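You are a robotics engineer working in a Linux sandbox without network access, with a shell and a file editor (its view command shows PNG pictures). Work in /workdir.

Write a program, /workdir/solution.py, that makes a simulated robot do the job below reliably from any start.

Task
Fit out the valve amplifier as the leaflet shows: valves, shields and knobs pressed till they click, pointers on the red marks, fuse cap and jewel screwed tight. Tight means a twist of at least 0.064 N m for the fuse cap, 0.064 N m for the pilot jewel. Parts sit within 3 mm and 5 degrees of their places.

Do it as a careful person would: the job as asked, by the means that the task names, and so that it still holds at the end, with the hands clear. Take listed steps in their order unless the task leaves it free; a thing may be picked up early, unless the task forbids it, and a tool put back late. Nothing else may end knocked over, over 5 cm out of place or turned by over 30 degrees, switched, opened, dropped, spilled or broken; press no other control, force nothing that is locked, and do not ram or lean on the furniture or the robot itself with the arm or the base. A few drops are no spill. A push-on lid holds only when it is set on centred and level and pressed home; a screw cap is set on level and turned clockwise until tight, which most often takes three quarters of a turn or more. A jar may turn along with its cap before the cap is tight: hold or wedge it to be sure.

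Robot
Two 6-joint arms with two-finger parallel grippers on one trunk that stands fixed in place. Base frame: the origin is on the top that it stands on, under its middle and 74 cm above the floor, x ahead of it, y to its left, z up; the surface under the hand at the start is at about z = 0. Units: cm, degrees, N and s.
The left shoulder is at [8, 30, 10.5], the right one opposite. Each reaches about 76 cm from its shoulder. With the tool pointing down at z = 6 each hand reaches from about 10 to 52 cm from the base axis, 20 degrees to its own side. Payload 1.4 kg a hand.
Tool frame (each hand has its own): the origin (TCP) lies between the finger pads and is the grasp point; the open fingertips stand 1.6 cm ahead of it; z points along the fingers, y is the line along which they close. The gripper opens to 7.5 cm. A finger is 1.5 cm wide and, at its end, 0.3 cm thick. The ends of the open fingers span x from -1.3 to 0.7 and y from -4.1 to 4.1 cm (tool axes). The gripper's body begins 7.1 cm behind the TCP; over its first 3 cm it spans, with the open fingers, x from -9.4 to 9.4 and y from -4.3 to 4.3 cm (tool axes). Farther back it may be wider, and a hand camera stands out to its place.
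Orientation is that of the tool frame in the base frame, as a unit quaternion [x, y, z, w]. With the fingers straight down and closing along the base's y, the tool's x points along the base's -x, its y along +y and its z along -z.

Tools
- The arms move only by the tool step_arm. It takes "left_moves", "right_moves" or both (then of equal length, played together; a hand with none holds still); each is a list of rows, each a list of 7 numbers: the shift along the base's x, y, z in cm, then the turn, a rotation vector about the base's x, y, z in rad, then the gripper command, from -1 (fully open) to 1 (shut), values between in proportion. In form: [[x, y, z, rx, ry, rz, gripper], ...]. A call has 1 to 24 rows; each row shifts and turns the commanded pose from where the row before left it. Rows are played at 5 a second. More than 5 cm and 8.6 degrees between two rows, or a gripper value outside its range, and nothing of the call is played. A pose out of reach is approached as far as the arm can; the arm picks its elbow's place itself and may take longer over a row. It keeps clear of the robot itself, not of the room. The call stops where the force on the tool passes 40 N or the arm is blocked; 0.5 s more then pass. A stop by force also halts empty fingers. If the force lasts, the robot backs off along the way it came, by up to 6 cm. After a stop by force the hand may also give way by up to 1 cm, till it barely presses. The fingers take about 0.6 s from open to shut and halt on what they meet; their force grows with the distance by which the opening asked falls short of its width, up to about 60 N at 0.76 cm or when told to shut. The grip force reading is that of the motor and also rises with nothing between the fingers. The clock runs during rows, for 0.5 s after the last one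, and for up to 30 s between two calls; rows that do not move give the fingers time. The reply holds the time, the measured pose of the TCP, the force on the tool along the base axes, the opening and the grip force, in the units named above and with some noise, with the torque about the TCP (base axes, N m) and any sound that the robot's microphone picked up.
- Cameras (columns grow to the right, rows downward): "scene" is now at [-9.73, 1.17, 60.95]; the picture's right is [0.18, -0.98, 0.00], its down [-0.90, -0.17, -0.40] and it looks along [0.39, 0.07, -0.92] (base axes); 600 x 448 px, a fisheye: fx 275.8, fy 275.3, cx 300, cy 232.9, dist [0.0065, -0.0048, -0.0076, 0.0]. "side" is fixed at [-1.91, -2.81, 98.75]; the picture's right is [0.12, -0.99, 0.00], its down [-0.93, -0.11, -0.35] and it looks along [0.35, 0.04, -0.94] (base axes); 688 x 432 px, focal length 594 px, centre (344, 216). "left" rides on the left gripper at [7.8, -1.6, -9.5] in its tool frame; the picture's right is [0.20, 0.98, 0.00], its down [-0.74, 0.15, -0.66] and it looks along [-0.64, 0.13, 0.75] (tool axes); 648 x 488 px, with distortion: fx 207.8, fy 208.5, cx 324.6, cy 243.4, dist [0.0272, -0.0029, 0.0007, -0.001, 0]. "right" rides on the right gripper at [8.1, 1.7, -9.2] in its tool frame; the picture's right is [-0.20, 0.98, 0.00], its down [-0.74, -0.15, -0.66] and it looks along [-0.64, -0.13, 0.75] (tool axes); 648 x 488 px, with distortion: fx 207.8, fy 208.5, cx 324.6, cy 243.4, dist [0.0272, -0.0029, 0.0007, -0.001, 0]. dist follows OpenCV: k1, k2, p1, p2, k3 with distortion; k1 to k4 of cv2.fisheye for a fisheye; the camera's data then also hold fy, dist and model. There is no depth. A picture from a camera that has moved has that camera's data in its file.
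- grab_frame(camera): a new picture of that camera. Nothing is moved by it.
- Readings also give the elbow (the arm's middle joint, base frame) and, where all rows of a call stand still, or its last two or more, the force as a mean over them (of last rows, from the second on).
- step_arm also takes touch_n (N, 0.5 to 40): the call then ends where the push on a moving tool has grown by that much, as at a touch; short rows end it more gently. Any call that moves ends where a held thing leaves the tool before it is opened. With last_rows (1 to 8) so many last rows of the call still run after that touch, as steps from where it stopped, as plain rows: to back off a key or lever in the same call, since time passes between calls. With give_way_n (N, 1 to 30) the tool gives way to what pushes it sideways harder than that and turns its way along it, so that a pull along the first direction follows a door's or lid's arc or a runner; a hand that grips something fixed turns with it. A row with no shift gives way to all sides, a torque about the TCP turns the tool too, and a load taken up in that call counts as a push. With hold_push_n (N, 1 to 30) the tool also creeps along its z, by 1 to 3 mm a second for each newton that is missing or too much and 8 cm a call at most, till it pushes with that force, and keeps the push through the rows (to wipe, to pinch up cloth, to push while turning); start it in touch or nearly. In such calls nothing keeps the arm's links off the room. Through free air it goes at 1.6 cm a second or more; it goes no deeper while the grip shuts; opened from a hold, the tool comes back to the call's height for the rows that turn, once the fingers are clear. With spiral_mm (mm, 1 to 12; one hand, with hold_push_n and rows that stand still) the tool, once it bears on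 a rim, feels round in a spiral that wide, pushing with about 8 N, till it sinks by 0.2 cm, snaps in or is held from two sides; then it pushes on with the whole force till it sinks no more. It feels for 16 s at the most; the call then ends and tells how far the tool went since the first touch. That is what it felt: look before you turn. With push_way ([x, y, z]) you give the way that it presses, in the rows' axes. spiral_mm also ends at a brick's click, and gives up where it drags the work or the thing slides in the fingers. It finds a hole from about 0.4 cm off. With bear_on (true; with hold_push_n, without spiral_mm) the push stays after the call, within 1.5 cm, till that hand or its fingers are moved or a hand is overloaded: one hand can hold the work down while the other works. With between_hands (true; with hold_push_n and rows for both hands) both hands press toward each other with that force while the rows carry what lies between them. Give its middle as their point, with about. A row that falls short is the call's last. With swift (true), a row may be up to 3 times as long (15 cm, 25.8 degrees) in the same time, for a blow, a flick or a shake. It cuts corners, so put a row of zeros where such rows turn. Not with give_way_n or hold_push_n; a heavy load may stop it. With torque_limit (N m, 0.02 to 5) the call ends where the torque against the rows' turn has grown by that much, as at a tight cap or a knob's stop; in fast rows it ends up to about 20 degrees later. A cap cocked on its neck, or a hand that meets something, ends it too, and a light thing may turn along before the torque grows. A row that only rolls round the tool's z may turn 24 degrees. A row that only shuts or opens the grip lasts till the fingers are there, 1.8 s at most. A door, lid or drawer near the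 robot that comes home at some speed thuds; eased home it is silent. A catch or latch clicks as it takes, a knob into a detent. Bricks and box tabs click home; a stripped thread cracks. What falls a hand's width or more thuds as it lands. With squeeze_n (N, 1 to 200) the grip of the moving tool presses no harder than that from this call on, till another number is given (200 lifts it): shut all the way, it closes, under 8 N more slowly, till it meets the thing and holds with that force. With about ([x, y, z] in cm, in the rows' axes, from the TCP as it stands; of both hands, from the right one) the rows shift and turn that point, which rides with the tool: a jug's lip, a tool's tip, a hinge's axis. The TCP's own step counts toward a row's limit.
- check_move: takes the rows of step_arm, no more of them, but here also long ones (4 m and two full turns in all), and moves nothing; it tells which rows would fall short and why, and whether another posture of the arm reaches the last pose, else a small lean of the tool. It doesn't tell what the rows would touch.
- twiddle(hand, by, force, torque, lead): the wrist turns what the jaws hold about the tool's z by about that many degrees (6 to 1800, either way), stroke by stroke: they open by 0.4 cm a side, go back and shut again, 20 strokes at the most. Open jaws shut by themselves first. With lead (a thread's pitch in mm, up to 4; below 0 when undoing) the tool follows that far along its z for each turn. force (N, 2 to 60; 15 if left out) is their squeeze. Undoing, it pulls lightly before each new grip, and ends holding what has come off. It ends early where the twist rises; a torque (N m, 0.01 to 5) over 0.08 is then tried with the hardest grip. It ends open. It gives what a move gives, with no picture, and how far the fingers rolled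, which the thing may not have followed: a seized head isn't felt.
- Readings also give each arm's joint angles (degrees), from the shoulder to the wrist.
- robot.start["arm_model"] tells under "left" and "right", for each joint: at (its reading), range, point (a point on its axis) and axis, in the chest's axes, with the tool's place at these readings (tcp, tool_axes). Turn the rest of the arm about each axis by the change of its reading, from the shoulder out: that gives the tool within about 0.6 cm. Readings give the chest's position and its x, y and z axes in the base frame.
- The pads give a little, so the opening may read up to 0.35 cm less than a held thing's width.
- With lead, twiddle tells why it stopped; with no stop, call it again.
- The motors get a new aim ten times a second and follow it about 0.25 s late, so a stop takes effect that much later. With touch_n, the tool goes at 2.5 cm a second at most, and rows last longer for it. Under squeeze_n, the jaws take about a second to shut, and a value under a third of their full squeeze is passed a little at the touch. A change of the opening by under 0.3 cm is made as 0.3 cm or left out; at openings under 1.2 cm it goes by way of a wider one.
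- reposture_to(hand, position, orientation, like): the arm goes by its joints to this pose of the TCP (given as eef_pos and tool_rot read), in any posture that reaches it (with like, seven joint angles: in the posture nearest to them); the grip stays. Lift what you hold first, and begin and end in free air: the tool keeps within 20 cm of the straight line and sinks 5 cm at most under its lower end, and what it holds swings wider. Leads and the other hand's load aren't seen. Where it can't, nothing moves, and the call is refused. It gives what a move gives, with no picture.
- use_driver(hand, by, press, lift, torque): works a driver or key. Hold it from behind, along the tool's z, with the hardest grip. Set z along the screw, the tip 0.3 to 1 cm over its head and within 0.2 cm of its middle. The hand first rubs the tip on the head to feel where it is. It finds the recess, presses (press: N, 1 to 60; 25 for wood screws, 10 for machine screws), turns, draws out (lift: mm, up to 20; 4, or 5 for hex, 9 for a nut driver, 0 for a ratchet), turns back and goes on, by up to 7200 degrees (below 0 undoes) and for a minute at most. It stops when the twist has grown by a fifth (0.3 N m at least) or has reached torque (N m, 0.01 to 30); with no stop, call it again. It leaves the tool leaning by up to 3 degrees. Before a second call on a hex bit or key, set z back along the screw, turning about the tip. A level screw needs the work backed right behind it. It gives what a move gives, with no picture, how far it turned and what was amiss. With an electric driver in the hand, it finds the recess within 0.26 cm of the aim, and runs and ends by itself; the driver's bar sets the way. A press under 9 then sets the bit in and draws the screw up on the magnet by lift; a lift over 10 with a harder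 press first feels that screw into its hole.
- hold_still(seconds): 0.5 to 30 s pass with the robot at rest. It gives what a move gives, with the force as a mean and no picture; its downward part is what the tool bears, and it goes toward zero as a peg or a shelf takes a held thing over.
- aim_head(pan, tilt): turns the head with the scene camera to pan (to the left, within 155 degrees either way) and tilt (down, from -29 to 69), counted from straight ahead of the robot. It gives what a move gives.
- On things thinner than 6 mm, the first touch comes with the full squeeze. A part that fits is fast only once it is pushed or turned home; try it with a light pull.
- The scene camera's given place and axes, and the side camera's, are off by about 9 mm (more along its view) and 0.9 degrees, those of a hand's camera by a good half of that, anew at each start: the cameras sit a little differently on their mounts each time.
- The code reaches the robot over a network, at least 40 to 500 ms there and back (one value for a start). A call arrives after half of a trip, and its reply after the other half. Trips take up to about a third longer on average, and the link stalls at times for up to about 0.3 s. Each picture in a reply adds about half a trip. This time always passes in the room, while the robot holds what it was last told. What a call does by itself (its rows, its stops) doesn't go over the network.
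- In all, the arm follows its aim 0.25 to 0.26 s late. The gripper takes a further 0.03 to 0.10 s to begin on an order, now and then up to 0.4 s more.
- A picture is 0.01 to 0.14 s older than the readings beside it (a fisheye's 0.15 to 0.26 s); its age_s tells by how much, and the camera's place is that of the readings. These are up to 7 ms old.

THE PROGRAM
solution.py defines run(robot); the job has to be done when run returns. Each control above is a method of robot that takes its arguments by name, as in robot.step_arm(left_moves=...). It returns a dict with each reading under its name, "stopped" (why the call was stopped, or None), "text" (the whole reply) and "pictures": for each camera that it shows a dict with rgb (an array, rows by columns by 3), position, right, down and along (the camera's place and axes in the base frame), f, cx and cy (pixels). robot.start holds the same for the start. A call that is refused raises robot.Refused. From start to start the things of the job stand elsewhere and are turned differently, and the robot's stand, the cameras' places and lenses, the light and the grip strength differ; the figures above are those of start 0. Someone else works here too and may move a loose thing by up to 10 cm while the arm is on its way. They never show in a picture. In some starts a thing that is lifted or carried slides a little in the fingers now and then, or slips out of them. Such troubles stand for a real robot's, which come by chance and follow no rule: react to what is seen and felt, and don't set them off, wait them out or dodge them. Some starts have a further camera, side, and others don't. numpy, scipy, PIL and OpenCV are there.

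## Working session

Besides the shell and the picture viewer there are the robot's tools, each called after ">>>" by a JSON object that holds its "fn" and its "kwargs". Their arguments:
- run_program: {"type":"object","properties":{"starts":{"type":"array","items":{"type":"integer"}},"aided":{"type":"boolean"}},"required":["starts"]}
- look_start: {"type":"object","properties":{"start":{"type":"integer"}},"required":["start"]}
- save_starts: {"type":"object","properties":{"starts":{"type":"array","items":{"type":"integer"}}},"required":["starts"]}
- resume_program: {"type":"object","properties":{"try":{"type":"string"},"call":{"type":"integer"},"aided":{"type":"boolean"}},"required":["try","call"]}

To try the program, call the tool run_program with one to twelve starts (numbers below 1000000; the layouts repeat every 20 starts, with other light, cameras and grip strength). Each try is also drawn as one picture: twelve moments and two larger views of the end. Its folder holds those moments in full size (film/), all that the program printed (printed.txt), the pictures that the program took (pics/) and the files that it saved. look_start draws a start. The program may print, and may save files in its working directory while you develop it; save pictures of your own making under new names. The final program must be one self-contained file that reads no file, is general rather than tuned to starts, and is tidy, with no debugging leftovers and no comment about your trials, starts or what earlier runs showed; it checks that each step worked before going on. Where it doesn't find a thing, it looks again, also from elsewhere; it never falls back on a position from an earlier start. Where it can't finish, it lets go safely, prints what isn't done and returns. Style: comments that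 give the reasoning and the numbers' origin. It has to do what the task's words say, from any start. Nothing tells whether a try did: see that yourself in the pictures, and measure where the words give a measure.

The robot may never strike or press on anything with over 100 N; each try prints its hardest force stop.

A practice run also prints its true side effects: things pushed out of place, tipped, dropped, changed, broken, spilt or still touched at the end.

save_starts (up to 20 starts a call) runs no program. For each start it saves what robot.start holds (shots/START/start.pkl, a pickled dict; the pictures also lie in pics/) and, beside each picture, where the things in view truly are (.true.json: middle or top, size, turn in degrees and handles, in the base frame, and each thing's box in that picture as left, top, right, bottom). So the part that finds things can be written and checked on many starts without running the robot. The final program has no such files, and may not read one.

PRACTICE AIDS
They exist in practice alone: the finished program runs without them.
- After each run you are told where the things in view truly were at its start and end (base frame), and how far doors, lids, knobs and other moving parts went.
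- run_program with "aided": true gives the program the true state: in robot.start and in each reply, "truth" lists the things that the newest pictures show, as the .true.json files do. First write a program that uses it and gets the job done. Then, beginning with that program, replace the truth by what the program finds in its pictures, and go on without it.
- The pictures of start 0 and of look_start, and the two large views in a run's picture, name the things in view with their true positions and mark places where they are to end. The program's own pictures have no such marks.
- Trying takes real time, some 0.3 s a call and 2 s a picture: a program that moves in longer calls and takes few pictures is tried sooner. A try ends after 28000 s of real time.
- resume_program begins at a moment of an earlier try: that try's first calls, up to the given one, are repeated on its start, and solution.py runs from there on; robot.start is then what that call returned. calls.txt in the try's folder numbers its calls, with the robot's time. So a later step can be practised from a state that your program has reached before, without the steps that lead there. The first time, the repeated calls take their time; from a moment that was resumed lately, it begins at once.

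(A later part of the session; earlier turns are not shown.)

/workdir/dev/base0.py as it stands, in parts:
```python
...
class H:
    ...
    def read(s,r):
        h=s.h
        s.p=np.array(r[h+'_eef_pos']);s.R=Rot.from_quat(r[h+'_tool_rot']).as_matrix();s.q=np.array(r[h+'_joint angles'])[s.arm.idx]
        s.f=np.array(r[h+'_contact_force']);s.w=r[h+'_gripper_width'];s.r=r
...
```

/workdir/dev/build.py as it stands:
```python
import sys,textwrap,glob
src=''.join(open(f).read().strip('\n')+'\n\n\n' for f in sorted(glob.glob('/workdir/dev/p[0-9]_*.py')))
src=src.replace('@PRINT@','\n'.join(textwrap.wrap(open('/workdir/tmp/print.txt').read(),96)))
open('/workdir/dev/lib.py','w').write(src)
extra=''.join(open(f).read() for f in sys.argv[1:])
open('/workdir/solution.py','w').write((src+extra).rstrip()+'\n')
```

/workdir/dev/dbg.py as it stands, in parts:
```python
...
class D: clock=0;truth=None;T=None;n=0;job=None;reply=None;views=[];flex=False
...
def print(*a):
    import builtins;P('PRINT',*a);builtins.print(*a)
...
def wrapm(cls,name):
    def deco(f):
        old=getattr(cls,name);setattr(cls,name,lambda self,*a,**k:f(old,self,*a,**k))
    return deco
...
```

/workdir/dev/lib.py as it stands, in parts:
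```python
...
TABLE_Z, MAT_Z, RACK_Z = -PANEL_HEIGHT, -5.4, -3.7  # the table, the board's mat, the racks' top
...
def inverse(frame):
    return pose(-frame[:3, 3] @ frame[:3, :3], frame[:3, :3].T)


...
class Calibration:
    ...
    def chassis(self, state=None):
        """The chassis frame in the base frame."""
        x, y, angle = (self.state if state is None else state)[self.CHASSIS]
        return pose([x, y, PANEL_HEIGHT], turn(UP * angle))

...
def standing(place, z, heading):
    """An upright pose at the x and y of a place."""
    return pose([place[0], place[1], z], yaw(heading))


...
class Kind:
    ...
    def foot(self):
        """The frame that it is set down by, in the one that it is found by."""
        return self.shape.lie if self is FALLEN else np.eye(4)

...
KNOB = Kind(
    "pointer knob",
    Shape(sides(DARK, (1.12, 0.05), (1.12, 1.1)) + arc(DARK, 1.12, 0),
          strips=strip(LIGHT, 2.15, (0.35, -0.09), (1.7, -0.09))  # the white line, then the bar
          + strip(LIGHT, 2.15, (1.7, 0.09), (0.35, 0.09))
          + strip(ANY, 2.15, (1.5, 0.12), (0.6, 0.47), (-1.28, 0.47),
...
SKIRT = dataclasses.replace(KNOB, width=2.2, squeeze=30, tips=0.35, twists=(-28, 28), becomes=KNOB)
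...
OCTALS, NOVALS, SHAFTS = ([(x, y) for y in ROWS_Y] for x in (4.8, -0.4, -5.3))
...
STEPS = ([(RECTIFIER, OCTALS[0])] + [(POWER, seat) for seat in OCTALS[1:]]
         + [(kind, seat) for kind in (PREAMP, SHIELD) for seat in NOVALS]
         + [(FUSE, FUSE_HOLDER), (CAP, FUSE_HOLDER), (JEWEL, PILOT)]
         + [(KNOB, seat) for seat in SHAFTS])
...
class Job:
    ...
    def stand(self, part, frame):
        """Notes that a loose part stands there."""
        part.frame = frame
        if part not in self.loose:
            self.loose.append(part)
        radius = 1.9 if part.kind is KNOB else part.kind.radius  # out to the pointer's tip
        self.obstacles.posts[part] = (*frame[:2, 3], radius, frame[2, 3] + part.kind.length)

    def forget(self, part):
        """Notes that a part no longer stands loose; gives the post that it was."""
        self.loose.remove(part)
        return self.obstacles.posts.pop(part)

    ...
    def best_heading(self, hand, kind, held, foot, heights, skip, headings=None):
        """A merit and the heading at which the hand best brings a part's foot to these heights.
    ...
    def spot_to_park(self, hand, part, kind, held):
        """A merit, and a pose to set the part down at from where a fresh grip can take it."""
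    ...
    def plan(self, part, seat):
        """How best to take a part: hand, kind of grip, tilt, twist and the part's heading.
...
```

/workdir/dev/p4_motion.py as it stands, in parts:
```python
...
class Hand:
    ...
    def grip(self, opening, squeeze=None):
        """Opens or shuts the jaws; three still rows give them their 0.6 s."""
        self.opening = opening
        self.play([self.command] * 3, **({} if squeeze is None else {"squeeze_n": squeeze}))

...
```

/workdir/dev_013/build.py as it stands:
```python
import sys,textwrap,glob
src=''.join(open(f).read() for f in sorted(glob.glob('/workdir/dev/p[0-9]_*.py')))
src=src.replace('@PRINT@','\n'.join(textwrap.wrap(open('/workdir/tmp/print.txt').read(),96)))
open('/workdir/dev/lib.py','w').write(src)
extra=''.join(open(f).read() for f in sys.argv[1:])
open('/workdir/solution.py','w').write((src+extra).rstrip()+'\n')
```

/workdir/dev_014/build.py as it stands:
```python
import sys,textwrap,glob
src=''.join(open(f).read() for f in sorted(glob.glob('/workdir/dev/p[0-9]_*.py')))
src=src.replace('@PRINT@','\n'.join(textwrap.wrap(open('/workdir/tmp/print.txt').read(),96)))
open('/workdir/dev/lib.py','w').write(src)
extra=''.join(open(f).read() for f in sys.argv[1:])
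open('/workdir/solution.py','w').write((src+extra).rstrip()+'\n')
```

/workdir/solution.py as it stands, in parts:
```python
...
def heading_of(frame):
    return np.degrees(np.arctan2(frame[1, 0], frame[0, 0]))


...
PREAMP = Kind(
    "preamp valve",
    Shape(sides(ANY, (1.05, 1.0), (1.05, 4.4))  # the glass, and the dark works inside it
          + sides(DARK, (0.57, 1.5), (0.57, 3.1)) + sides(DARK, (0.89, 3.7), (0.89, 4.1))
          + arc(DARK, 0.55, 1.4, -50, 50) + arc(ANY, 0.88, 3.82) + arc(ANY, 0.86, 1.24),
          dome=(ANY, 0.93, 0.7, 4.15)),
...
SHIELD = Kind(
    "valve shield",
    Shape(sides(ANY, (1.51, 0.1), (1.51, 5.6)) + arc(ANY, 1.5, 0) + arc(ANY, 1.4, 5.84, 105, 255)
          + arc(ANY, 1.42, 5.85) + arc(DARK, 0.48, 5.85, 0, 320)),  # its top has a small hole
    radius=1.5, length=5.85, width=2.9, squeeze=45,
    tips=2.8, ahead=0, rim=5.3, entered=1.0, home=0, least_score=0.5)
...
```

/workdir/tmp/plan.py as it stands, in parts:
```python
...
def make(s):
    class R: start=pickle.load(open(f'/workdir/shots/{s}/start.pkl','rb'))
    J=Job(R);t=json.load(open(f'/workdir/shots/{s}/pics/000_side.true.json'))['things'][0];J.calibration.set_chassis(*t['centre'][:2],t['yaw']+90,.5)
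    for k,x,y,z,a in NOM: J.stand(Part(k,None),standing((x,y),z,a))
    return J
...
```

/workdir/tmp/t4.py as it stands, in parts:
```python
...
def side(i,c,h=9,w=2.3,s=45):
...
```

```bash
cd /workdir/tmp; cat plan.py | head -40; cat > plan4.py <<'E'
# map of where a lone knob can be planned
from plan import *
def scene(s):
    J=make(s);parts=list(J.loose)
    def done(p,seat):
        if p.kind.racked: J.obstacles.posts[tuple(p.frame[:2,3])]=(*p.frame[:2,3],3,RACK_Z)
        J.spots+=[p.frame[:3,3]]*(not p.kind.racked);J.stand(p,standing(seat,p.kind.home,0));J.obstacles.posts[seat]=J.forget(p)
    for i in range(14): done(next(p for p in J.loose if p.kind is STEPS[i][0]),STEPS[i][1])
    return J,J.loose[0]
if __name__=='__main__':
  for s in map(int,sys.argv[1:]):
    J,p=scene(s)
    for a in(35,-50,15):
        print('start',s,J.calibration.chassis()[:2,3],'yaw',a)
        for y in(-17.5,-18.2,-19,-20,-22,-25,-28,-31,-34,-37):
            r=[]
            for x in(-11,-9.5,-8,-6,-4,-2,0,2):
                J.stand(p,standing((x,y),MAT_Z,a));pl=J.plan(p,SHAFTS[2])
                r.append('  ----  ' if not pl else '%s%s%3d/%-3d'%(pl[0].side[0],'k' if pl[1] is KNOB else 's',pl[2],pl[3]))
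            print('%6.1f'%y,*r,flush=True)
E
export OMP_NUM_THREADS=1; (timeout 550 python3 plan4.py 0 > m0.txt &); timeout 550 python3 plan4.py 8; cat m0.txt
```

```text
import sys,pickle,json,time;sys.path.insert(0,'/workdir/dev')
from lib import *
np.set_printoptions(precision=1,suppress=True,linewidth=200)
NOM=[(RECTIFIER,2,24.5,-4.82,0),(POWER,8.5,24.5,-4.82,0),(POWER,8.5,31,-4.82,0)]+[(PREAMP,9,-23.5-5*k,-5.4,0) for k in range(3)]+[(SHIELD,1.5,-21.5-6.2*k,-5.4,0) for k in range(3)]+[(FUSE,2,31,-5.4,0),(CAP,-5.7,30,-5.4,0),(JEWEL,-5.7,23.5,-5.4,0)]+[(KNOB,-5.8,y,-5.4,a) for y,a in((-21.3,35),(-27.4,-50),(-33.6,15))]
def make(s):
    class R: start=pickle.load(open(f'/workdir/shots/{s}/start.pkl','rb'))
    J=Job(R);t=json.load(open(f'/workdir/shots/{s}/pics/000_side.true.json'))['things'][0];J.calibration.set_chassis(*t['centre'][:2],t['yaw']+90,.5)
    for k,x,y,z,a in NOM: J.stand(Part(k,None),standing((x,y),z,a))
    return J
if __name__=='__main__':
  for s in map(int,sys.argv[1:]):
    J=make(s);o=[]
    for (kind,seat),p in zip(STEPS,list(J.loose)):
        pl=J.plan(p,seat)
        if pl:
            h,k,t,tw,hd=pl;post=J.obstacles.posts.pop(p);m=J.heading_to_set(h,kind,inverse(k.grip(t,tw)),seat);J.obstacles.posts[p]=post
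            o.append('%s%d%s'%(h.side[0],t,'S' if k is SKIRT else 'P' if m[1] is None else '?' if m[0]<.6 else ''))
        else: o.append('NONE')
        if kind.racked: J.obstacles.posts[tuple(p.frame[:2,3])]=(*p.frame[:2,3],3,RACK_Z)
        J.spots+=[p.frame[:3,3]]*(not kind.racked);J.stand(p,standing(seat,kind.home,0));J.obstacles.posts[seat]=J.forget(p)
        if kind in SCREWED:
            try: o[-1]+='/%d'%J.screwing_arc(J.hands[seat[1]<0],kind,seat)[0]
            except Failed: o[-1]+='/NONE'
    print(s,J.calibration.chassis()[:2,3],*o,flush=True)
start 8 [27.5 -3. ] yaw 35
 -17.5   ----     ----     ----     ----     ----     ----     ----     ----  
 -18.2   ----     ----     ----     ----     ----     ----   rk 40/0   rk 45/0  
 -19.0   ----     ----     ----     ----   rs 30/28  rs 30/28  rk 35/0   rk 40/0  
 -20.0   ----     ----     ----   rs 30/28  rs 30/28  rs 30/28  rk 30/0   rk 30/0  
 -22.0 rs-20/-28 rs-20/-28 rk-10/0   rk -5/0   rk  5/0   rk 10/0   rk 25/0   rk 25/0  
 -25.0   ----   rk-20/0   rk-15/0   rk-10/0   rk  0/0   rk 15/0   rk 25/0   rk 25/0  
 -28.0 rk-30/0   rk-25/0   rk-15/0   rk -5/0   rk 15/0   rk 25/0   rk 25/0   rk 25/0  
 -31.0 rk-30/0   rk-20/0   rk -5/0   rk 25/0   rk 25/0   rk 25/0   rk 25/0   rk 25/0  
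 -34.0 rk 20/0   rk 20/0   rk 20/0   rk 20/0   rk 20/0   rk 20/0   rk 25/0   rk 25/0  
 -37.0 rk 20/0   rk 20/0   rk 20/0   rk 20/0   rk 20/0   rk 20/0   rk 20/0   rk 20/0  
start 8 [27.5 -3. ] yaw -50
 -17.5 rk 20/0   rk-20/0     ----     ----     ----     ----     ----     ----  
 -18.2 rk 20/0   rk 15/0   rk-10/0   rk-10/0   rk-10/0   rk-10/0   rk -5/0   rk-25/0  
 -19.0 rk 20/0   rk 20/0   rk 15/0   rk 15/0   rk 15/0   rk 15/0   rk  0/0   rk-25/0  
 -20.0 rk 20/0   rk 20/0   rk 20/0   rk 20/0   rk 20/0   rk 20/0   rk 15/0   rk 15/0  
 -22.0 rk-30/0   rk 20/0   rk 20/0   rk 20/0   rk 20/0   rk 20/0   rk 20/0   rk 20/0  
 -25.0 rk-30/0   rk-20/0   rk -5/0   rk 20/0   rk 20/0   rk 20/0   rk 20/0   rk 20/0  
 -28.0 rk-30/0   rk-25/0   rk-15/0   rk 20/0   rk 25/0   rk 25/0   rk 25/0   rk 25/0  
 -31.0 rk-25/0   rk-20/0   rk-15/0   rk -5/0   rk 15/0   rk 25/0   rk 25/0   rk 25/0  
 -34.0 rk-20/0   rk-15/0   rk-10/0   rk -5/0   rk  0/0   rk 20/0   rk 25/0   rk 25/0  
 -37.0 rk-10/0   rk-10/0   rk -5/0   rk  0/0   rk  0/0   rk 20/0   rk 25/0   rk 25/0  
start 8 [27.5 -3. ] yaw 15
 -17.5   ----     ----     ----     ----     ----     ----     ----     ----  
 -18.2   ----     ----     ----     ----     ----     ----   rk 40/0   rk 40/0  
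 -19.0 rs-20/-28 rs  0/-28 rs-20/-28 rs-20/-28 rs-20/-28 rk 20/0   rk 30/0   rk 30/0  
 -20.0 rs-20/-28 rk-10/0   rk -5/0   rs  0/-28 rs  0/-28 rk 15/0   rk 25/0   rk 25/0  
 -22.0 rk-20/0   rk-15/0   rk-10/0   rk  0/0   rk  5/0   rk 15/0   rk 25/0   rk 25/0  
 -25.0 rk-25/0   rk-20/0   rk-15/0   rk-10/0   rk  0/0   rk  0/0   rk 20/0   rk 25/0  
 -28.0 rk-25/0   rk-20/0   rk-15/0   rk-10/0   rk -5/0   rk  0/0   rk 20/0   rk 25/0  
 -31.0 rk-25/0   rk-20/0   rk-15/0   rk -5/0   rk  0/0   rk 15/0   rk 25/0   rk 25/0  
 -34.0 rk-20/0   rk-15/0   rk -5/0   rk 15/0   rk 20/0   rk 25/0   rk 25/0   rk 25/0  
 -37.0 rk 20/0   rk 20/0   rk 25/0   rk 25/0   rk 25/0   rk 25/0   rk 25/0   rk 25/0  
start 0 [33.3  2.1] yaw 35
 -17.5 rk 20/0   rk 35/0     ----     ----     ----     ----     ----     ----  
 -18.2 rk 20/0   rk 30/0   rk 45/0   rk 45/0   rk 45/0   rk 45/0   rk 45/0   rk 45/0  
 -19.0 rk 15/0   rk 25/0   rk 35/0   rk 35/0   rk 35/0   rk 35/0   rk 35/0   rk 40/0  
 -20.0 rk 15/0   rk 20/0   rk 25/0   rk 25/0   rk 25/0   rk 25/0   rk 30/0   rk 30/0  
 -22.0 rk  0/0   rk 15/0   rk 20/0   rk 25/0   rk 25/0   rk 25/0   rk 25/0   rk 25/0  
 -25.0 rk  0/0   rk  0/0   rk  0/0   rk 20/0   rk 25/0   rk 25/0   rk 25/0   rk 25/0  
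 -28.0 rk -5/0   rk  0/0   rk  0/0   rk 20/0   rk 25/0   rk 25/0   rk 25/0   rk 25/0  
 -31.0 rk-10/0   rk  0/0   rk  0/0   rk 25/0   rk 25/0   rk 25/0   rk 25/0   rk 25/0  
 -34.0 rk  0/0   rk 20/0   rk 25/0   rk 25/0   rk 25/0   rk 25/0   rk 25/0   rk 25/0  
 -37.0 rk 25/0   rk 25/0   rk 25/0   rk 25/0   rk 25/0   rk 25/0   rk 25/0   rk 25/0  
start 0 [33.3  2.1] yaw -50
 -17.5 rk 20/0   rk-20/0     ----     ----     ----     ----     ----     ----  
 -18.2 rk 25/0   rk 15/0   rk-10/0   rk-10/0   rk-10/0   rk-10/0   rk -5/0   rk-25/0  
 -19.0 rk 20/0   rk 20/0   rk 15/0   rk 15/0   rk 15/0   rk 15/0   rk  0/0   rk-20/0  
 -20.0 rk 20/0   rk 20/0   rk 20/0   rk 20/0   rk 20/0   rk 20/0   rk 15/0   rk 15/0  
 -22.0 rk 20/0   rk 20/0   rk 20/0   rk 20/0   rk 20/0   rk 20/0   rk 20/0   rk 20/0  
 -25.0 rk 20/0   rk 20/0   rk 20/0   rk 20/0   rk 20/0   rk 20/0   rk 20/0   rk 20/0  
 -28.0 rk 20/0   rk 20/0   rk 20/0   rk 20/0   rk 20/0   rk 20/0   rk 20/0   rk 20/0  
 -31.0 rk 20/0   rk 20/0   rk 20/0   rk 20/0   rk 20/0   rk 20/0   rk 20/0   rk 20/0  
 -34.0 rk 20/0   rk 25/0   rk 25/0   rk 25/0   rk 25/0   rk 25/0   rk 25/0   rk 25/0  
 -37.0 rk -5/0   rk 15/0   rk 25/0   rk 25/0   rk 25/0   rk 25/0   rk 25/0   rk 25/0  
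start 0 [33.3  2.1] yaw 15
 -17.5 rk 30/0   rk 45/0     ----     ----     ----     ----     ----     ----  
 -18.2 rk 25/0   rk 45/0   rk 45/0   rk 45/0   rk 45/0   rk 45/0   rk 45/0   rk 40/0  
 -19.0 rk 20/0   rk 25/0   rk 25/0   rk 25/0   rk 25/0   rk 30/0   rk 35/0   rk 35/0  
 -20.0 rk 15/0   rk 20/0   rk 25/0   rk 25/0   rk 25/0   rk 25/0   rk 25/0   rk 25/0  
 -22.0 rk  0/0   rk  0/0   rk 20/0   rk 25/0   rk 25/0   rk 25/0   rk 25/0   rk 25/0  
 -25.0 rk -5/0   rk  0/0   rk 15/0   rk 25/0   rk 25/0   rk 25/0   rk 25/0   rk 25/0  
 -28.0 rk -5/0   rk  0/0   rk  0/0   rk 20/0   rk 25/0   rk 25/0   rk 25/0   rk 25/0  
 -31.0 rk -5/0   rk -5/0   rk  0/0   rk 15/0   rk 25/0   rk 25/0   rk 25/0   rk 25/0  
 -34.0 rk-10/0   rk -5/0   rk  0/0   rk 15/0   rk 25/0   rk 25/0   rk 25/0   rk 25/0  
 -37.0 rk -5/0   rk  0/0   rk  0/0   rk 20/0   rk 25/0   rk 25/0   rk 25/0   rk 25/0  
```

```bash
cd /workdir; grep -n "keep_off =" dev/p4_motion.py; grep -h "SPARE" runs/*/out.txt | awk '{print $3,$4,$6,$7}' | sort | uniq -c | sort -rn | head -20; cd tmp; cat > plan5.py <<'E'
from plan4 import *
J,p=scene(8)
print(J.hands[1].arm.low,J.hands[1].arm.high)
for a in(35,15,-50):
    print('yaw',a)
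    for y in(-17.5,-18.2,-19,-20):
        r=[]
        for x in(-11,-9.5,-8,-6,-4,-2,0):
            J.stand(p,standing((x,y),MAT_Z,a))
            if J.plan(p,SHAFTS[2]): r.append('     .     ');continue
            post=J.obstacles.posts.pop(p);best=None;h=J.hands[1];foot=p.frame[:3,3]
            for way,tw in((SKIRT,28),(SKIRT,-28),(KNOB,0),(SKIRT,-152),(SKIRT,152),(KNOB,180)):
                for tilt in sorted(range(-50,65,5),key=abs):
                    held=inverse(way.grip(tilt,tw));m,hd=J.best_heading(h,way,held,foot,foot[2]+np.array([0,3]),[None],[a])
                    if hd is not None and J.spot_to_park(h,p,way,held)[1] is not None: best=best or '%s%4d/%-4d '%('k' if way is KNOB else 's',tilt,tw)
            J.obstacles.posts[p]=post;r.append(best or '   ----    ')
        print('%6.1f'%y,*r,flush=True)
E
OMP_NUM_THREADS=1 timeout 560 python3 plan5.py
```

```text
82:        self.keep_off = 7.2  # cm from its own foot's axis; nearer, the robot holds the hand back
      2 right 0 SPARE 180
      2 right -15 SPARE 0
      1 right 0 SPARE -90
      1 right -10 SPARE 180
      1 right -10 SPARE 0
[-148.  -88.    2.  -88.    2. -118.] [173. 118. 175.  88. 178. 118.]
yaw 35
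 -17.5    ----        ----        ----        ----        ----        ----        ----    
 -18.2    ----        ----        ----        ----     s  45/28    s  45/28         .     
 -19.0    ----        ----        ----        ----          .           .           .     
 -20.0    ----        ----        ----          .           .           .           .     
yaw 15
 -17.5    ----        ----        ----        ----        ----        ----        ----    
 -18.2    ----        ----        ----        ----        ----        ----          .     
 -19.0      .           .           .           .           .           .           .     
 -20.0      .           .           .           .           .           .           .     
yaw -50
 -17.5      .           .      s  -5/-28   s  -5/-28   s  -5/-28   s  -5/-28   s  45/152  
 -18.2      .           .           .           .           .           .           .     
 -19.0      .           .           .           .           .           .           .     
 -20.0      .           .           .           .           .           .           .     
```

```bash
cd /workdir
cat > dev/x6.py <<'E'


@wrapm(Job,'prepare')
def _(old,self):
    old(self);self.steps=[s for s in self.steps if s[0] in (PREAMP,SHIELD,KNOB)];D.wish=[(30,28),(-20,-28),(0,-28)]
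@wrapm(Job,'plan')
def _(old,self,part,seat):
    if part.kind is KNOB and part.frame[0,3]<-4 and part.frame[2,3]<-4 and D.wish:
        wish=D.wish.pop(0);hand=self.hands[1];foot=part.frame[:3,3];post=self.obstacles.posts.pop(part);best=None
        for tilt,twist in sorted(itertools.product(range(-20,35,10),(-28,28)),key=lambda g:abs(g[0]-wish[0])+abs(g[1]-wish[1])/10):
            held=inverse(SKIRT.grip(tilt,twist));m,h=self.best_heading(hand,SKIRT,held,foot,foot[2]+np.array([0,3]),[None],[heading_of(part.frame)])
            if h is not None and self.spot_to_park(hand,part,SKIRT,held)[1] is not None: best=(hand,SKIRT,tilt,twist,h);break
        self.obstacles.posts[part]=post
        if best: return best
    return old(self,part,seat)
E
python3 dev/build.py dev/dbg.py dev/x6.py; python3 -c "import ast;ast.parse(open('solution.py').read())"
```

```text
(no output)
```

>>> {"fn": "run_program", "kwargs": {"starts": [0,8], "aided": true}}

```text
start 0: the program ran to its end; ended at 735 s after 373 calls; force stops 0; side effects: none; picture: runs/024_start0/film.png
truly, at the start (base frame, cm): amplifier chassis middle [33.3, 2.1, 6.4], turned -91.0 degrees; mains fuse middle [35.8, 33.1, 2.7], turned -91.0 degrees; rectifier valve middle [35.7, 26.6, 5.6], turned -91.0 degrees; power valve middle [42.3, 33.0, 6.3], turned -91.0 degrees; power valve middle [42.2, 26.5, 6.3], turned -91.0 degrees; preamp valve middle [41.9, -21.5, 3.8], turned -91.0 degrees; preamp valve middle [41.8, -26.5, 3.8], turned -91.0 degrees; preamp valve middle [41.7, -31.5, 3.8], turned -91.0 degrees; valve shield middle [34.4, -19.4, 4.0], turned -91.0 degrees; valve shield middle [34.3, -25.6, 4.0], turned -91.0 degrees; valve shield middle [34.2, -31.8, 4.0], turned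 -91.0 degrees; fuse cap middle [28.1, 32.2, 2.5], turned -91.0 degrees; pilot jewel middle [28.0, 25.7, 2.1], turned -91.0 degrees; pointer knob middle [27.4, -18.8, 2.2], turned -56.0 degrees; pointer knob middle [27.3, -25.3, 2.2], turned -141.0 degrees; pointer knob middle [27.3, -31.3, 2.2], turned -76.0 degrees
truly, at the end (base frame, cm): amplifier chassis middle [33.3, 2.1, 6.4], turned -91.0 degrees; rectifier valve middle [35.7, 26.6, 5.6], turned -91.0 degrees; power valve middle [42.3, 33.0, 6.3], turned -91.0 degrees; power valve middle [42.2, 26.5, 6.3], turned -91.0 degrees; preamp valve middle [33.0, 7.9, 9.3], turned -40.0 degrees; preamp valve middle [32.9, 2.2, 9.3], turned -46.0 degrees; preamp valve middle [32.8, -3.6, 9.3], turned -43.0 degrees; valve shield middle [33.0, 7.9, 9.4], turned -56.0 degrees; valve shield middle [32.9, 2.1, 9.4], turned -50.0 degrees; valve shield middle [32.8, -3.7, 9.4], turned -22.0 degrees; fuse cap middle [28.1, 32.2, 2.5], turned -91.0 degrees; pilot jewel middle [28.0, 25.7, 2.1], turned -91.0 degrees; pointer knob middle [28.3, 8.0, 7.9], turned -91.0 degrees; pointer knob middle [28.2, 2.2, 7.9], turned -91.0 degrees; pointer knob middle [28.1, -3.6, 7.9], turned -91.0 degrees; amplifier job board middle [34.8, 2.1, 1.5], turned -91.0 degrees
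All parts are fitted.

start 8: the program ran to its end; ended at 702 s after 383 calls; force stops 0; side effects: none; picture: runs/024_start8/film.png
truly, at the start (base frame, cm): amplifier chassis middle [27.5, -3.0, 6.4], turned -90.0 degrees; mains fuse middle [29.5, 28.0, 2.7], turned -90.0 degrees; rectifier valve middle [29.5, 21.5, 5.6], turned -90.0 degrees; power valve middle [36.0, 28.0, 6.3], turned -90.0 degrees; power valve middle [36.0, 21.5, 6.3], turned -90.0 degrees; preamp valve middle [36.5, -26.5, 3.8], turned -90.0 degrees; preamp valve middle [36.5, -31.5, 3.8], turned -90.0 degrees; preamp valve middle [36.5, -36.5, 3.8], turned -90.0 degrees; valve shield middle [29.0, -24.5, 4.0], turned -90.0 degrees; valve shield middle [29.0, -30.7, 4.0], turned -90.0 degrees; valve shield middle [29.0, -36.9, 4.0], turned -90.0 degrees; fuse cap middle [21.8, 27.0, 2.5], turned -90.0 degrees; pilot jewel middle [21.8, 20.5, 2.1], turned -90.0 degrees; pointer knob middle [22.0, -24.1, 2.2], turned -55.0 degrees; pointer knob middle [21.9, -30.6, 2.2], turned -140.0 degrees; pointer knob middle [22.0, -36.5, 2.2], turned -75.0 degrees
truly, at the end (base frame, cm): amplifier chassis middle [27.5, -3.0, 6.4], turned -90.0 degrees; rectifier valve middle [29.5, 21.5, 5.6], turned -90.0 degrees; power valve middle [36.0, 28.0, 6.3], turned -90.0 degrees; power valve middle [36.0, 21.5, 6.3], turned -90.0 degrees; preamp valve middle [27.1, 2.8, 9.3], turned -40.0 degrees; preamp valve middle [27.1, -3.0, 9.3], turned -36.0 degrees; preamp valve middle [27.1, -8.8, 9.3], turned -35.0 degrees; valve shield middle [27.1, 2.8, 9.4], turned -47.0 degrees; valve shield middle [27.1, -3.0, 9.4], turned -37.0 degrees; valve shield middle [27.1, -8.8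, 9.4], turned -1.0 degrees; fuse cap middle [21.8, 27.0, 2.5], turned -90.0 degrees; pilot jewel middle [21.8, 20.5, 2.1], turned -90.0 degrees; pointer knob middle [22.4, 2.8, 7.9], turned -90.0 degrees; pointer knob middle [22.4, -3.0, 7.9], turned -90.0 degrees; pointer knob middle [22.4, -8.8, 7.9], turned -90.0 degrees; amplifier job board middle [29.0, -3.0, 1.5], turned -90.0 degrees
All parts are fitted.
```

```bash
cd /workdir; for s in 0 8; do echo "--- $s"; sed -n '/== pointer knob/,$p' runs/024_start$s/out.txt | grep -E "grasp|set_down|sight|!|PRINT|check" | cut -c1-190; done
```

```text
--- 0
  460  grasp right 30 32 SPARE 28 [ -5.55 -21.19  -5.4 ]
  467    sight 231 marks [0] score 0.72 at [ -5.62 -21.31  -5.35] moved [-0.07 -0.11  0.05] tilt 0.0 yaw 34.8 | err [ 0.09 -0.19  0.07] tilt 0 yaw 35.0
  473    sight 234 marks [0] score 0.75 at [ -5.72 -21.28  -5.3 ] moved [-0.11  0.02  0.05] tilt 0.0 yaw 35.5 | err [-0.02 -0.17  0.12] tilt 0 yaw 35.0
  480  grasped True 237 2.2
  480  set_down 237 [ -6.5 -12.5   0. ] 30
  494  grasp right 25 30  [ -6.5 -12.5   0. ]
  497    sight 245 marks [30] score 0.71 at [ -6.3  -12.18  -0.09] moved [ 0.2   0.32 -0.09] tilt 0.0 yaw 29.4 | err [ 0.06  0.03 -0.07] tilt 0 yaw 30.0
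  500    sight 247 marks [31] score 0.68 at [ -6.28 -12.16  -0.11] moved [ 0.02  0.02 -0.02] tilt 0.0 yaw 28.8 | err [ 0.09  0.04 -0.09] tilt 0 yaw 30.0
  506  grasped True 250 0.9
  545    ! 272 step_arm ['heard: snap']
  550    check 277 marks [22, 37] score 0.73 at [-5.29  5.82  0.29] moved [0.01 0.02 0.01] tilt 0.0 yaw -0.7 | err [0.01 0.   0.01] tilt 0 yaw -0.0
  550  grasp right -20 -48 SPARE -28 [ -5.55 -27.4   -5.4 ]
  560    sight 280 marks [0] score 0.68 at [ -5.74 -27.33  -5.43] moved [-0.19  0.07 -0.03] tilt 0.0 yaw -49.7 | err [-0.08  0.01 -0.01] tilt 0 yaw -50.0
  565    sight 283 marks [0] score 0.71 at [ -5.75 -27.25  -5.5 ] moved [-0.    0.08 -0.07] tilt 0.0 yaw -49.5 | err [-0.09  0.09 -0.08] tilt 0 yaw -50.0
  572  grasped True 286 2.21
  572  set_down 286 [ -5.75 -27.25  -5.5 ] 44
  589  grasp right 0 44 SPARE -28 [ -5.75 -27.25  -5.5 ]
  592    sight 294 marks [10] score 0.72 at [ -5.73 -27.21  -5.46] moved [0.02 0.04 0.05] tilt 0.0 yaw 43.0 | err [ 0.06 -0.07 -0.04] tilt 0 yaw 44.0
  596    sight 296 marks [7] score 0.7 at [ -5.75 -27.18  -5.41] moved [-0.02  0.03  0.04] tilt 0.0 yaw 43.2 | err [ 0.04 -0.04  0.01] tilt 0 yaw 44.0
  602  grasped True 299 2.2
  602  set_down 299 [  1.52 -21.45  -5.47] 37
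  614  grasp right 25 37  [  1.52 -21.45  -5.47]
  616    sight 306 marks [18] score 0.7 at [  1.69 -21.43  -5.46] moved [0.17 0.02 0.01] tilt 0.0 yaw 36.1 | err [-0.01 -0.03 -0.04] tilt 0 yaw 37.0
  624    sight 310 marks [11] score 0.59 at [  1.67 -21.41  -5.46] moved [-0.02  0.01  0.  ] tilt 0.0 yaw 36.1 | err [-0.03 -0.02 -0.04] tilt 0 yaw 37.0
  630  grasped True 313 0.9
  662    ! 330 step_arm ['heard: snap']
  666    check 335 marks [24, 32] score 0.67 at [-5.3   0.02  0.3 ] moved [0.   0.02 0.02] tilt 0.0 yaw -0.9 | err [0.01 0.01 0.02] tilt 0 yaw -0.0
  666  grasp right 15 16  [ -5.55 -33.56  -5.4 ]
  675    sight 338 marks [4] score 0.71 at [ -5.6  -33.62  -5.38] moved [-0.05 -0.06  0.02] tilt 0.0 yaw 15.6 | err [ 0.03 -0.07  0.04] tilt 0 yaw 15.0
  680    sight 341 marks [0] score 0.72 at [ -5.59 -33.61  -5.42] moved [ 0.    0.01 -0.04] tilt 0.0 yaw 14.6 | err [ 0.03 -0.06 -0.  ] tilt 0 yaw 15.0
  686  grasped True 344 0.9
  719    ! 362 step_arm ['heard: snap']
  724    check 367 marks [16, 29] score 0.7 at [-5.3  -5.79  0.29] moved [0.   0.01 0.01] tilt 0.0 yaw -1.0 | err [0.01 0.   0.01] tilt 0 yaw -0.0
  735 PRINT All parts are fitted.
--- 8
  432  grasp right 30 32 SPARE 28 [ -5.64 -21.14  -5.4 ]
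  439    sight 237 marks [0] score 0.73 at [ -5.74 -21.28  -5.38] moved [-0.1  -0.13  0.02] tilt 0.0 yaw 34.8 | err [-0.08 -0.06  0.04] tilt 0 yaw 35.0
  444    sight 240 marks [0] score 0.69 at [ -5.75 -21.26  -5.35] moved [-0.01  0.02  0.03] tilt 0.0 yaw 35.3 | err [-0.09 -0.04  0.07] tilt 0 yaw 35.0
  451  grasped True 243 2.19
  451  set_down 243 [-6.5 -9.5  0. ] 32
  467  grasp right 25 32  [-6.5 -9.5  0. ]
  469    sight 251 marks [22] score 0.61 at [-6.2  -9.3  -0.08] moved [ 0.3   0.2  -0.08] tilt 0.0 yaw 31.6 | err [-0.03  0.01 -0.06] tilt 0 yaw 32.0
  475    sight 254 marks [23] score 0.72 at [-6.17 -9.28 -0.09] moved [ 0.03  0.01 -0.02] tilt 0.0 yaw 31.1 | err [ 0.    0.02 -0.07] tilt 0 yaw 32.0
  480  grasped True 257 0.87
  528    ! 283 step_arm ['heard: snap']
  533    check 288 marks [17, 30] score 0.77 at [-5.3   5.82  0.29] moved [0.   0.02 0.01] tilt 0.0 yaw -0.4 | err [0.   0.02 0.01] tilt 0 yaw 0.0
  533  grasp right -20 -48 SPARE -28 [ -5.64 -27.36  -5.4 ]
  543    sight 291 marks [0] score 0.62 at [ -5.95 -27.14  -5.43] moved [-0.31  0.22 -0.03] tilt 0.0 yaw -49.6 | err [-0.32  0.3  -0.01] tilt 0 yaw -50.0
  551    sight 295 marks [0] score 0.71 at [ -5.89 -27.14  -5.52] moved [ 0.06  0.   -0.08] tilt 0.0 yaw -49.8 | err [-0.26  0.31 -0.1 ] tilt 0 yaw -50.0
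  557  grasped True 298 2.19
  557  set_down 298 [ -5.89 -27.14  -5.52] 43
  573  grasp right 0 43 SPARE 28 [ -5.89 -27.14  -5.52]
  577    sight 306 marks [0] score 0.73 at [ -5.64 -27.11  -5.47] moved [0.25 0.03 0.05] tilt 0.0 yaw 43.8 | err [ 0.01 -0.07 -0.05] tilt 0 yaw 43.0
  580    sight 308 marks [0] score 0.8 at [ -5.62 -27.16  -5.43] moved [ 0.01 -0.05  0.03] tilt 0.0 yaw 43.5 | err [ 0.02 -0.12 -0.01] tilt 0 yaw 43.0
  586  grasped True 311 2.19
  586  set_down 311 [  1.55 -27.68  -5.47] -18
  598  grasp right 25 -18  [  1.55 -27.68  -5.47]
  600    sight 318 marks [0] score 0.78 at [  1.64 -27.55  -5.45] moved [0.1  0.12 0.02] tilt 0.0 yaw -18.7 | err [ 0.03 -0.02 -0.03] tilt 0 yaw -18.0
  603    sight 320 marks [0] score 0.78 at [  1.61 -27.52  -5.46] moved [-0.04  0.03 -0.01] tilt 0.0 yaw -18.8 | err [-0.    0.02 -0.04] tilt 0 yaw -18.0
  608  grasped True 323 0.9
  637    ! 341 step_arm ['heard: snap']
  642    check 346 marks [17, 32] score 0.77 at [-5.31  0.02  0.3 ] moved [-0.01  0.02  0.02] tilt 0.0 yaw -0.6 | err [-0.01  0.02  0.02] tilt 0 yaw 0.0
  642  grasp right 20 16  [ -5.68 -33.56  -5.4 ]
  650    sight 349 marks [0] score 0.74 at [ -5.73 -33.66  -5.41] moved [-0.04 -0.1  -0.01] tilt 0.0 yaw 15.0 | err [-0.03 -0.11  0.01] tilt 0 yaw 15.0
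  655    sight 352 marks [0] score 0.71 at [ -5.71 -33.64  -5.41] moved [0.01 0.02 0.  ] tilt 0.0 yaw 15.4 | err [-0.02 -0.09  0.01] tilt 0 yaw 15.0
  660  grasped True 355 0.9
  688    ! 372 step_arm ['heard: snap']
  692    check 377 marks [24, 29] score 0.65 at [-5.3  -5.78  0.28] moved [ 0.    0.02 -0.  ] tilt 0.0 yaw -1.0 | err [ 0.    0.02 -0.  ] tilt 0 yaw 0.0
  702 PRINT All parts are fitted.
```

```bash
cd /workdir; python3 - <<'E'
p='dev/p4_motion.py';s=open(p).read()
a="        self.keep_off = 7.2  # cm from its own foot's axis; nearer, the robot holds the hand back\n"
b="        self.keep_off = 7.2  # cm from its foot's axis: the robot's own 6.5, and the readings' error\n"
assert a in s;open(p,'w').write(s.replace(a,b))
E
python3 dev/build.py; awk 'length>100' solution.py; wc solution.py; grep -n -i -E "debug|trial|start [0-9]|run [0-9]|earlier run|pickle|open\(|truth" solution.py; python3 -m pyflakes solution.py 2>&1 | head; cut -c1-110 dev/p2_panel.py
```

```text
  1973  12800 101363 solution.py
python3.13: No module named pyflakes
# ---------------------------------------------------------------------------------------------
# Placing the hand cameras by the lettering and the dials on the panel
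# ---------------------------------------------------------------------------------------------

# A drawing of the panel's print from x = 3 to -8 and y = 15 to -15 cm, as seen from straight above:
# 16 pixels a cm, 2 bits of ink a pixel, packed so that the program needs no other file.
PRINT_PER_CM = 16
PRINT = np.frombuffer(zlib.decompress(base64.b64decode("""
@PRINT@
""")), np.uint8)
PRINT = (PRINT[:, None] >> np.array([6, 4, 2, 0]) & 3).reshape(176, 480).astype(np.float32) / 3

# Marks on the print as (x, y, half height, half width). Whole words can be told apart from afar;
# small pieces stay usable where a finger or a part hides their neighbours.
ROWS_Y = (5.8, 0.0, -5.8)  # each row has a big socket, a small one and a dial
WORDS = ([(2.3, 5.8, 0.4, 1.95), (-4.17, 12.2, 0.5, 1.8), (-4.17, -12.2, 0.5, 1.3),
          (-6.8, 11.85, 0.6, 2.8), (-6.8, -11.95, 0.5, 1.9)]
         + [(2.3, y, 0.4, 1.2) for y in ROWS_Y[1:]]
         + [(-7.55, y, 0.38, 1.35) for y in ROWS_Y]
         + [(-0.4, y + 2.3, 0.45, 0.55) for y in ROWS_Y]
         + [(-3.5, y, 0.8, 1.25) for y in ROWS_Y])
PIECES = ([(2.3, y, 0.4, 0.7) for y in (7.0, 5.8, 4.6, 0.55, -0.55, -5.25, -6.35)]
          + [(-4.17, y, 0.45, 0.9) for y in (13.0, 11.3, -12.2)]
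          + [(-6.8, y, 0.55, 0.95) for y in (13.6, 11.85, 10.1, -11.1, -12.8)]
          + [(-7.55, y + side, 0.38, 0.7) for y in ROWS_Y for side in (-0.6, 0.6)]
          + [(-0.4, y + 2.3, 0.42, 0.5) for y in ROWS_Y]
          + [(-3.3, y, 0.65, 0.4) for y in ROWS_Y]
          + [(x, y + side * dy, 0.35, 0.4) for y in ROWS_Y for side in (-1, 1)
             for x, dy in ((-3.87, 0.83), (-4.47, 1.43), (-5.3, 1.65), (-6.13, 1.43))])


def peak_offset(before, at, after):
    """Where a parabola through three samples has its top, counted from the middle one."""
    return 0.5 * (before - after) / np.minimum(before - 2 * at + after, -1e-9)


def match_print(view, camera, marks, reach, peaks):
    """Looks for marks within `reach` cm of where a camera at this pose would see them.

    Gives the marks' points on the panel and the pixels where they were found, up to `peaks` each.
    """
    scale, pad = PRINT_PER_CM, int(reach * PRINT_PER_CM) + 1
    edge = (pad + 8) / scale
    grid = level_grid((-8 - edge, 3 + edge), (-15 - edge, 15 + edge), 0, scale)
    pixels = view.pixels(grid, camera)
    green = cv2.GaussianBlur(view.sample(pixels, view.rgb[..., 1].copy()), (0, 0), 0.6)
    # Ink is the share of light missing against the paper nearby, so shadows drop out.
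    paper = cv2.morphologyEx(cv2.GaussianBlur(green, (0, 0), 0.8), cv2.MORPH_CLOSE, np.ones((9, 9)))
    ink = np.clip(1 - (green + 4) / (paper + 4), -0.1, 1)
    sheet = cv2.copyMakeBorder(PRINT, *[pad + 8] * 4, cv2.BORDER_CONSTANT)
    taps = np.stack(np.meshgrid(np.arange(-6, 7), np.arange(-6, 7), indexing="ij"), -1)
    found = []
    for x, y, high, wide in marks:
        row, col = int((3 + edge - x) * scale), int((15 + edge - y) * scale)
        high, wide = int(high * scale), int(wide * scale)
        point, pixel = grid[row, col], pixels[row, col]
        slope = np.stack([pixels[row + 1, col] - pixel, pixels[row, col + 1] - pixel], 1)
        coarsest = np.linalg.svd(slope, compute_uv=False)[1] * scale  # pixels a cm
        if not view.inside(pixel, 4) or coarsest < 2.5:  # coarser, a letter is under two pixels
            continue
        # Blur the print as the camera does: by about 0.7 of its pixels.
        blur = np.exp(-0.5 * np.sum((taps @ slope.T) ** 2, -1) / 0.7 ** 2).astype(np.float32)
        patch = sheet[row - high - 6:row + high + 7, col - wide - 6:col + wide + 7]
        patch = cv2.filter2D(patch, -1, blur / blur.sum())[6:-6, 6:-6]
        area = ink[row - high - pad:row + high + pad + 1, col - wide - pad:col + wide + pad + 1]
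        score = cv2.matchTemplate(area, patch, cv2.TM_CCOEFF_NORMED)
        for _ in range(peaks):
            v, u = np.unravel_index(score.argmax(), score.shape)
            if score[v, u] < (0.5 if peaks > 1 else 0.68):  # several peaks get sifted afterwards
                break
            contrast = area[v:v + 2 * high + 1, u:u + 2 * wide + 1].std() / patch.std()
            if 0 < min(u, v) and max(u, v) < 2 * pad and 0.25 < contrast < 2:
                shift = np.array([v + peak_offset(*score[v - 1:v + 2, u]) - pad,
                                  u + peak_offset(*score[v, u - 1:u + 2]) - pad, 0]) / scale
                found.append((point, view.pixels(point - shift, camera)))
            score[max(v - 5, 0):v + 6, max(u - 8, 0):u + 9] = 0
    return [np.array(column) for column in zip(*found)] if found else [np.zeros(0)] * 2


class Calibration:
    """A Kalman filter over both arms' errors and the chassis' place.

    For each arm: joint offsets (rad), sag (rad per N m), the camera's seat on the hand (cm and
    rad, tool axes) and a rest that holds only near the present pose (cm and rad, base axes).
    """

    OFFSET, SAG, SEAT, REST = (slice(6 * k, 6 * k + 6) for k in range(4))
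    FIRST = {"left": 0, "right": 24}
    CHASSIS = slice(48, 51)  # x, y and its turn (rad) in the base frame
    SIZE = 51
    REST_SPREAD = np.r_[[0.15] * 3, np.radians([0.35] * 3)]

    def __init__(self, arms, seats):
        self.arms, self.seats = arms, seats
        # The spreads follow the task's figures: 2 to 6 degrees at the tool, 5 mm at the camera.
        spread = np.r_[np.radians([1, 1.5, 1.5, 2, 2, 2]),
                       np.radians([0.1, 0.3, 0.3, 0.5, 0.5, 0.1]),
                       [0.5] * 3, np.radians([0.6] * 3), self.REST_SPREAD]
        self.state = np.zeros(self.SIZE)
        self.cover = np.diag(np.r_[spread, spread, 30, 30, 1] ** 2)  # the chassis isn't found yet
        self.last_seen = {}

    def set_chassis(self, x, y, degrees, spread):
        """Starts from a rough place, good to `spread` cm and as much at 25 cm from the middle."""
        self.state[self.CHASSIS] = x, y, np.radians(degrees)
        self.cover[self.CHASSIS, :] = self.cover[:, self.CHASSIS] = 0
        self.cover[self.CHASSIS, self.CHASSIS] = np.diag([spread, spread, spread / 25]) ** 2

    def located(self):
        """Whether a hand camera has seen the chassis; the head alone may be 4 cm off."""
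        return np.diag(self.cover)[self.CHASSIS][0] < 1.5 ** 2

    def chassis(self, state=None):
        """The chassis frame in the base frame."""
        x, y, angle = (self.state if state is None else state)[self.CHASSIS]
        return pose([x, y, PANEL_HEIGHT], turn(UP * angle))

    def kept(self, side, read):
        """The share of the rest that still holds: it fades over some 8 cm or 25 degrees."""
        step = step_between(self.last_seen.get(side, read), read)
        return np.exp(-np.linalg.norm(step[:3]) / 8 - np.linalg.norm(step[3:]) / 0.45)

    def tool(self, side, read, joints, state=None):
        """The tool's true pose in the chassis frame for a reading."""
        own = (self.state if state is None else state)[self.FIRST[side]:]
        arm = self.arms[side]
        error = own[self.OFFSET] + own[self.SAG] * arm.weight_torques(joints)
        true = arm.forward(joints + np.degrees(error)) @ inverse(arm.forward(joints)) @ read
        return inverse(self.chassis(state)) @ nudged(true, own[self.REST] * self.kept(side, read))

    def seat(self, side, state=None):
        """The camera's true pose in the tool frame."""
        own = (self.state if state is None else state)[self.FIRST[side]:]
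        return nudged(self.seats[side], own[self.SEAT])

    def camera(self, side, read, joints, state):
        """The camera's pose in the chassis frame, and its step for a change of the state."""
        chassis = self.chassis(state)
        tool = chassis @ self.tool(side, read, joints, state)
        camera, arm = tool @ self.seat(side, state), self.arms[side]
        slope = np.zeros((6, self.SIZE))
        own = slope[:, self.FIRST[side]:]
        own[:, self.OFFSET] = arm.jacobian(joints, camera[:3, 3])
        own[:, self.SAG] = own[:, self.OFFSET] * arm.weight_torques(joints)
        own[:, self.SEAT] = np.kron(np.eye(2), tool[:3, :3])
        own[:, self.REST] = np.eye(6)
        own[:, self.REST][:3, 3:] = np.cross(np.eye(3), camera[:3, 3] - tool[:3, 3]).T
        swing = np.r_[np.cross(UP, camera[:3, 3] - chassis[:3, 3]), UP]
        slope[:, self.CHASSIS] = -np.column_stack([np.eye(6, 2), swing])
        return inverse(chassis) @ camera, np.kron(np.eye(2), chassis[:3, :3].T) @ slope

    def updated(self, model, seen, noise, state):
        """State and covariance after pixels `seen`; model(state) gives pixels and their slopes.

        Round by round a pixel counts the less the farther it is off, so wrong matches drop out.
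        """
        for lenience in (8, 4, 2, 2):
            pixels, slope = model(state)
            miss = np.linalg.norm(seen - pixels, axis=1)
            spread = noise ** 2 + (miss / lenience) ** 2 + (miss > 6 * lenience * noise) * 1e4
            slope = slope.reshape(-1, self.SIZE)
            joint = slope @ self.cover @ slope.T + np.diag(np.repeat(spread, 2))
            gain = np.linalg.solve(joint, slope @ self.cover).T
            state = self.state + gain @ ((seen - pixels).ravel() + slope @ (state - self.state))
        cover = self.cover - gain @ slope @ self.cover
        return state, (cover + cover.T) / 2

    def advance(self, side, read):
        """Lets the rest fade as the arm moves on; the board may creep by 0.1 mm under the work."""
        rest = np.arange(self.SIZE)[self.FIRST[side]:][self.REST]
        fade = np.ones(self.SIZE)
        fade[rest] = 0.9 * self.kept(side, read)
        self.state, self.cover = self.state * fade, self.cover * np.outer(fade, fade)
        self.cover[rest, rest] += (1 - fade[rest] ** 2) * self.REST_SPREAD ** 2
        self.cover[self.CHASSIS, self.CHASSIS] += np.diag([0.01, 0.01, 0.0004]) ** 2
        self.last_seen[side] = read

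    def place(self, view, side, joints):
        """Sets the view's true pose, from the panel's print as far as it is in sight.

        A fix counts where most of the marks, and four at least, agree with it to 0.8 pixels.
        """
        read = view.given @ inverse(self.seats[side])
        self.advance(side, read)

        def model(points):
            def predict(state):
                camera, slope = self.camera(side, read, joints, state)
                pixels, moves = view.pixel_slopes(points, camera)
                return pixels, moves @ slope
            return predict

        def camera(state):
            return self.camera(side, read, joints, state)[0]

        for state in (*self.guess_from_words(view, model, camera(self.state)), self.state):
            for reach in (0.4, 0.25):
                points, seen = match_print(view, camera(state), PIECES, reach, 1)
                if len(points) < 4:
                    break
                state, cover = self.updated(model(points), seen, 0.25, state)
            else:
                marks = int((np.linalg.norm(model(points)(state)[0] - seen, axis=1) < 0.8).sum())
                if marks >= max(4, 0.6 * len(points)):
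                    self.state, self.cover, view.marks = state, cover, marks
                    break
        view.frame = camera(self.state)
        return view

    def learn_fingertips(self, side, views):
        """Ties the camera to the grip, from views with fully open jaws before changing ground.

        Only the fingers are dark in all of them, so the brightest of each pixel outlines them.
        A tip over 12 pixels (7 mm) from its given place is taken for a misreading and left out.
        """
        bright = np.max([cv2.GaussianBlur(view.rgb.mean(2), (0, 0), 0.5) for view in views], 0)
        tips = np.array([[0.6, -3.88, 1.6], [0.6, 3.88, 1.6]])  # the corners toward the camera
        along, across = np.mgrid[-35:22:0.2, -30:30:0.2]  # pixels round a tip
        seen = []
        for tip in tips:
            end, root = views[0].pixels([tip, tip - [0.6, 0, 3]], self.seat(side))
            way = unit(end - root)
            normal = way[::-1] * [1, -1]
            pixels = end + along[..., None] * way + across[..., None] * normal
            grey = views[0].sample(pixels, bright)
            dark = grey < np.percentile(grey, [3, 60]).mean()
            labels = cv2.connectedComponents(np.uint8(dark))[1]
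            finger = labels == np.bincount(labels[0], labels[0] > 0).argmax()
            last = along[finger].max()
            seen.append(end + way * last + normal * across[finger & (along > last - 2)].mean())

        def predict(state):
            pixels, moves = views[0].pixel_slopes(tips, self.seat(side, state))
            slope = np.zeros((2, 2, self.SIZE))
            slope[..., self.FIRST[side]:][..., self.SEAT] = moves
            return pixels, slope

        if np.abs(predict(self.state)[0] - seen).max() <= 12:
            self.state, self.cover = self.updated(predict, np.array(seen), 0.4, self.state)

    def guess_from_words(self, view, model, camera):
        """A list with the state that up to three whole words suggest and most others agree with.

        The rows look alike, so while the chassis' place is vague over three words have to agree.
        """
        reach, best, guesses = (3.5, 0.5, []) if self.located() else (6.5, 3.0, [])
        points, seen = match_print(view, camera, WORDS, reach, 2)
        if not len(points):
            return []
        pixels, slope = model(points)(self.state)
        flat, miss = slope.reshape(-1, self.SIZE), (seen - pixels).ravel()
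        joint = flat @ self.cover @ flat.T
        for size in (1, 2, 3):
            for chosen in map(np.array, itertools.combinations(range(len(points)), size)):
                rows = (2 * chosen[:, None] + [0, 1]).ravel()
                own = joint[np.ix_(rows, rows)] + 0.7 * np.eye(2 * size)
                pull = np.linalg.solve(own, miss[rows])
                left = np.linalg.norm((miss - joint[:, rows] @ pull).reshape(-1, 2), axis=1)
                score = np.exp(-(left / 3) ** 2).sum() - pull @ miss[rows] / 40
                if score > best:
                    best, guesses = score, [self.state + self.cover @ flat[rows].T @ pull]
        return guesses
```

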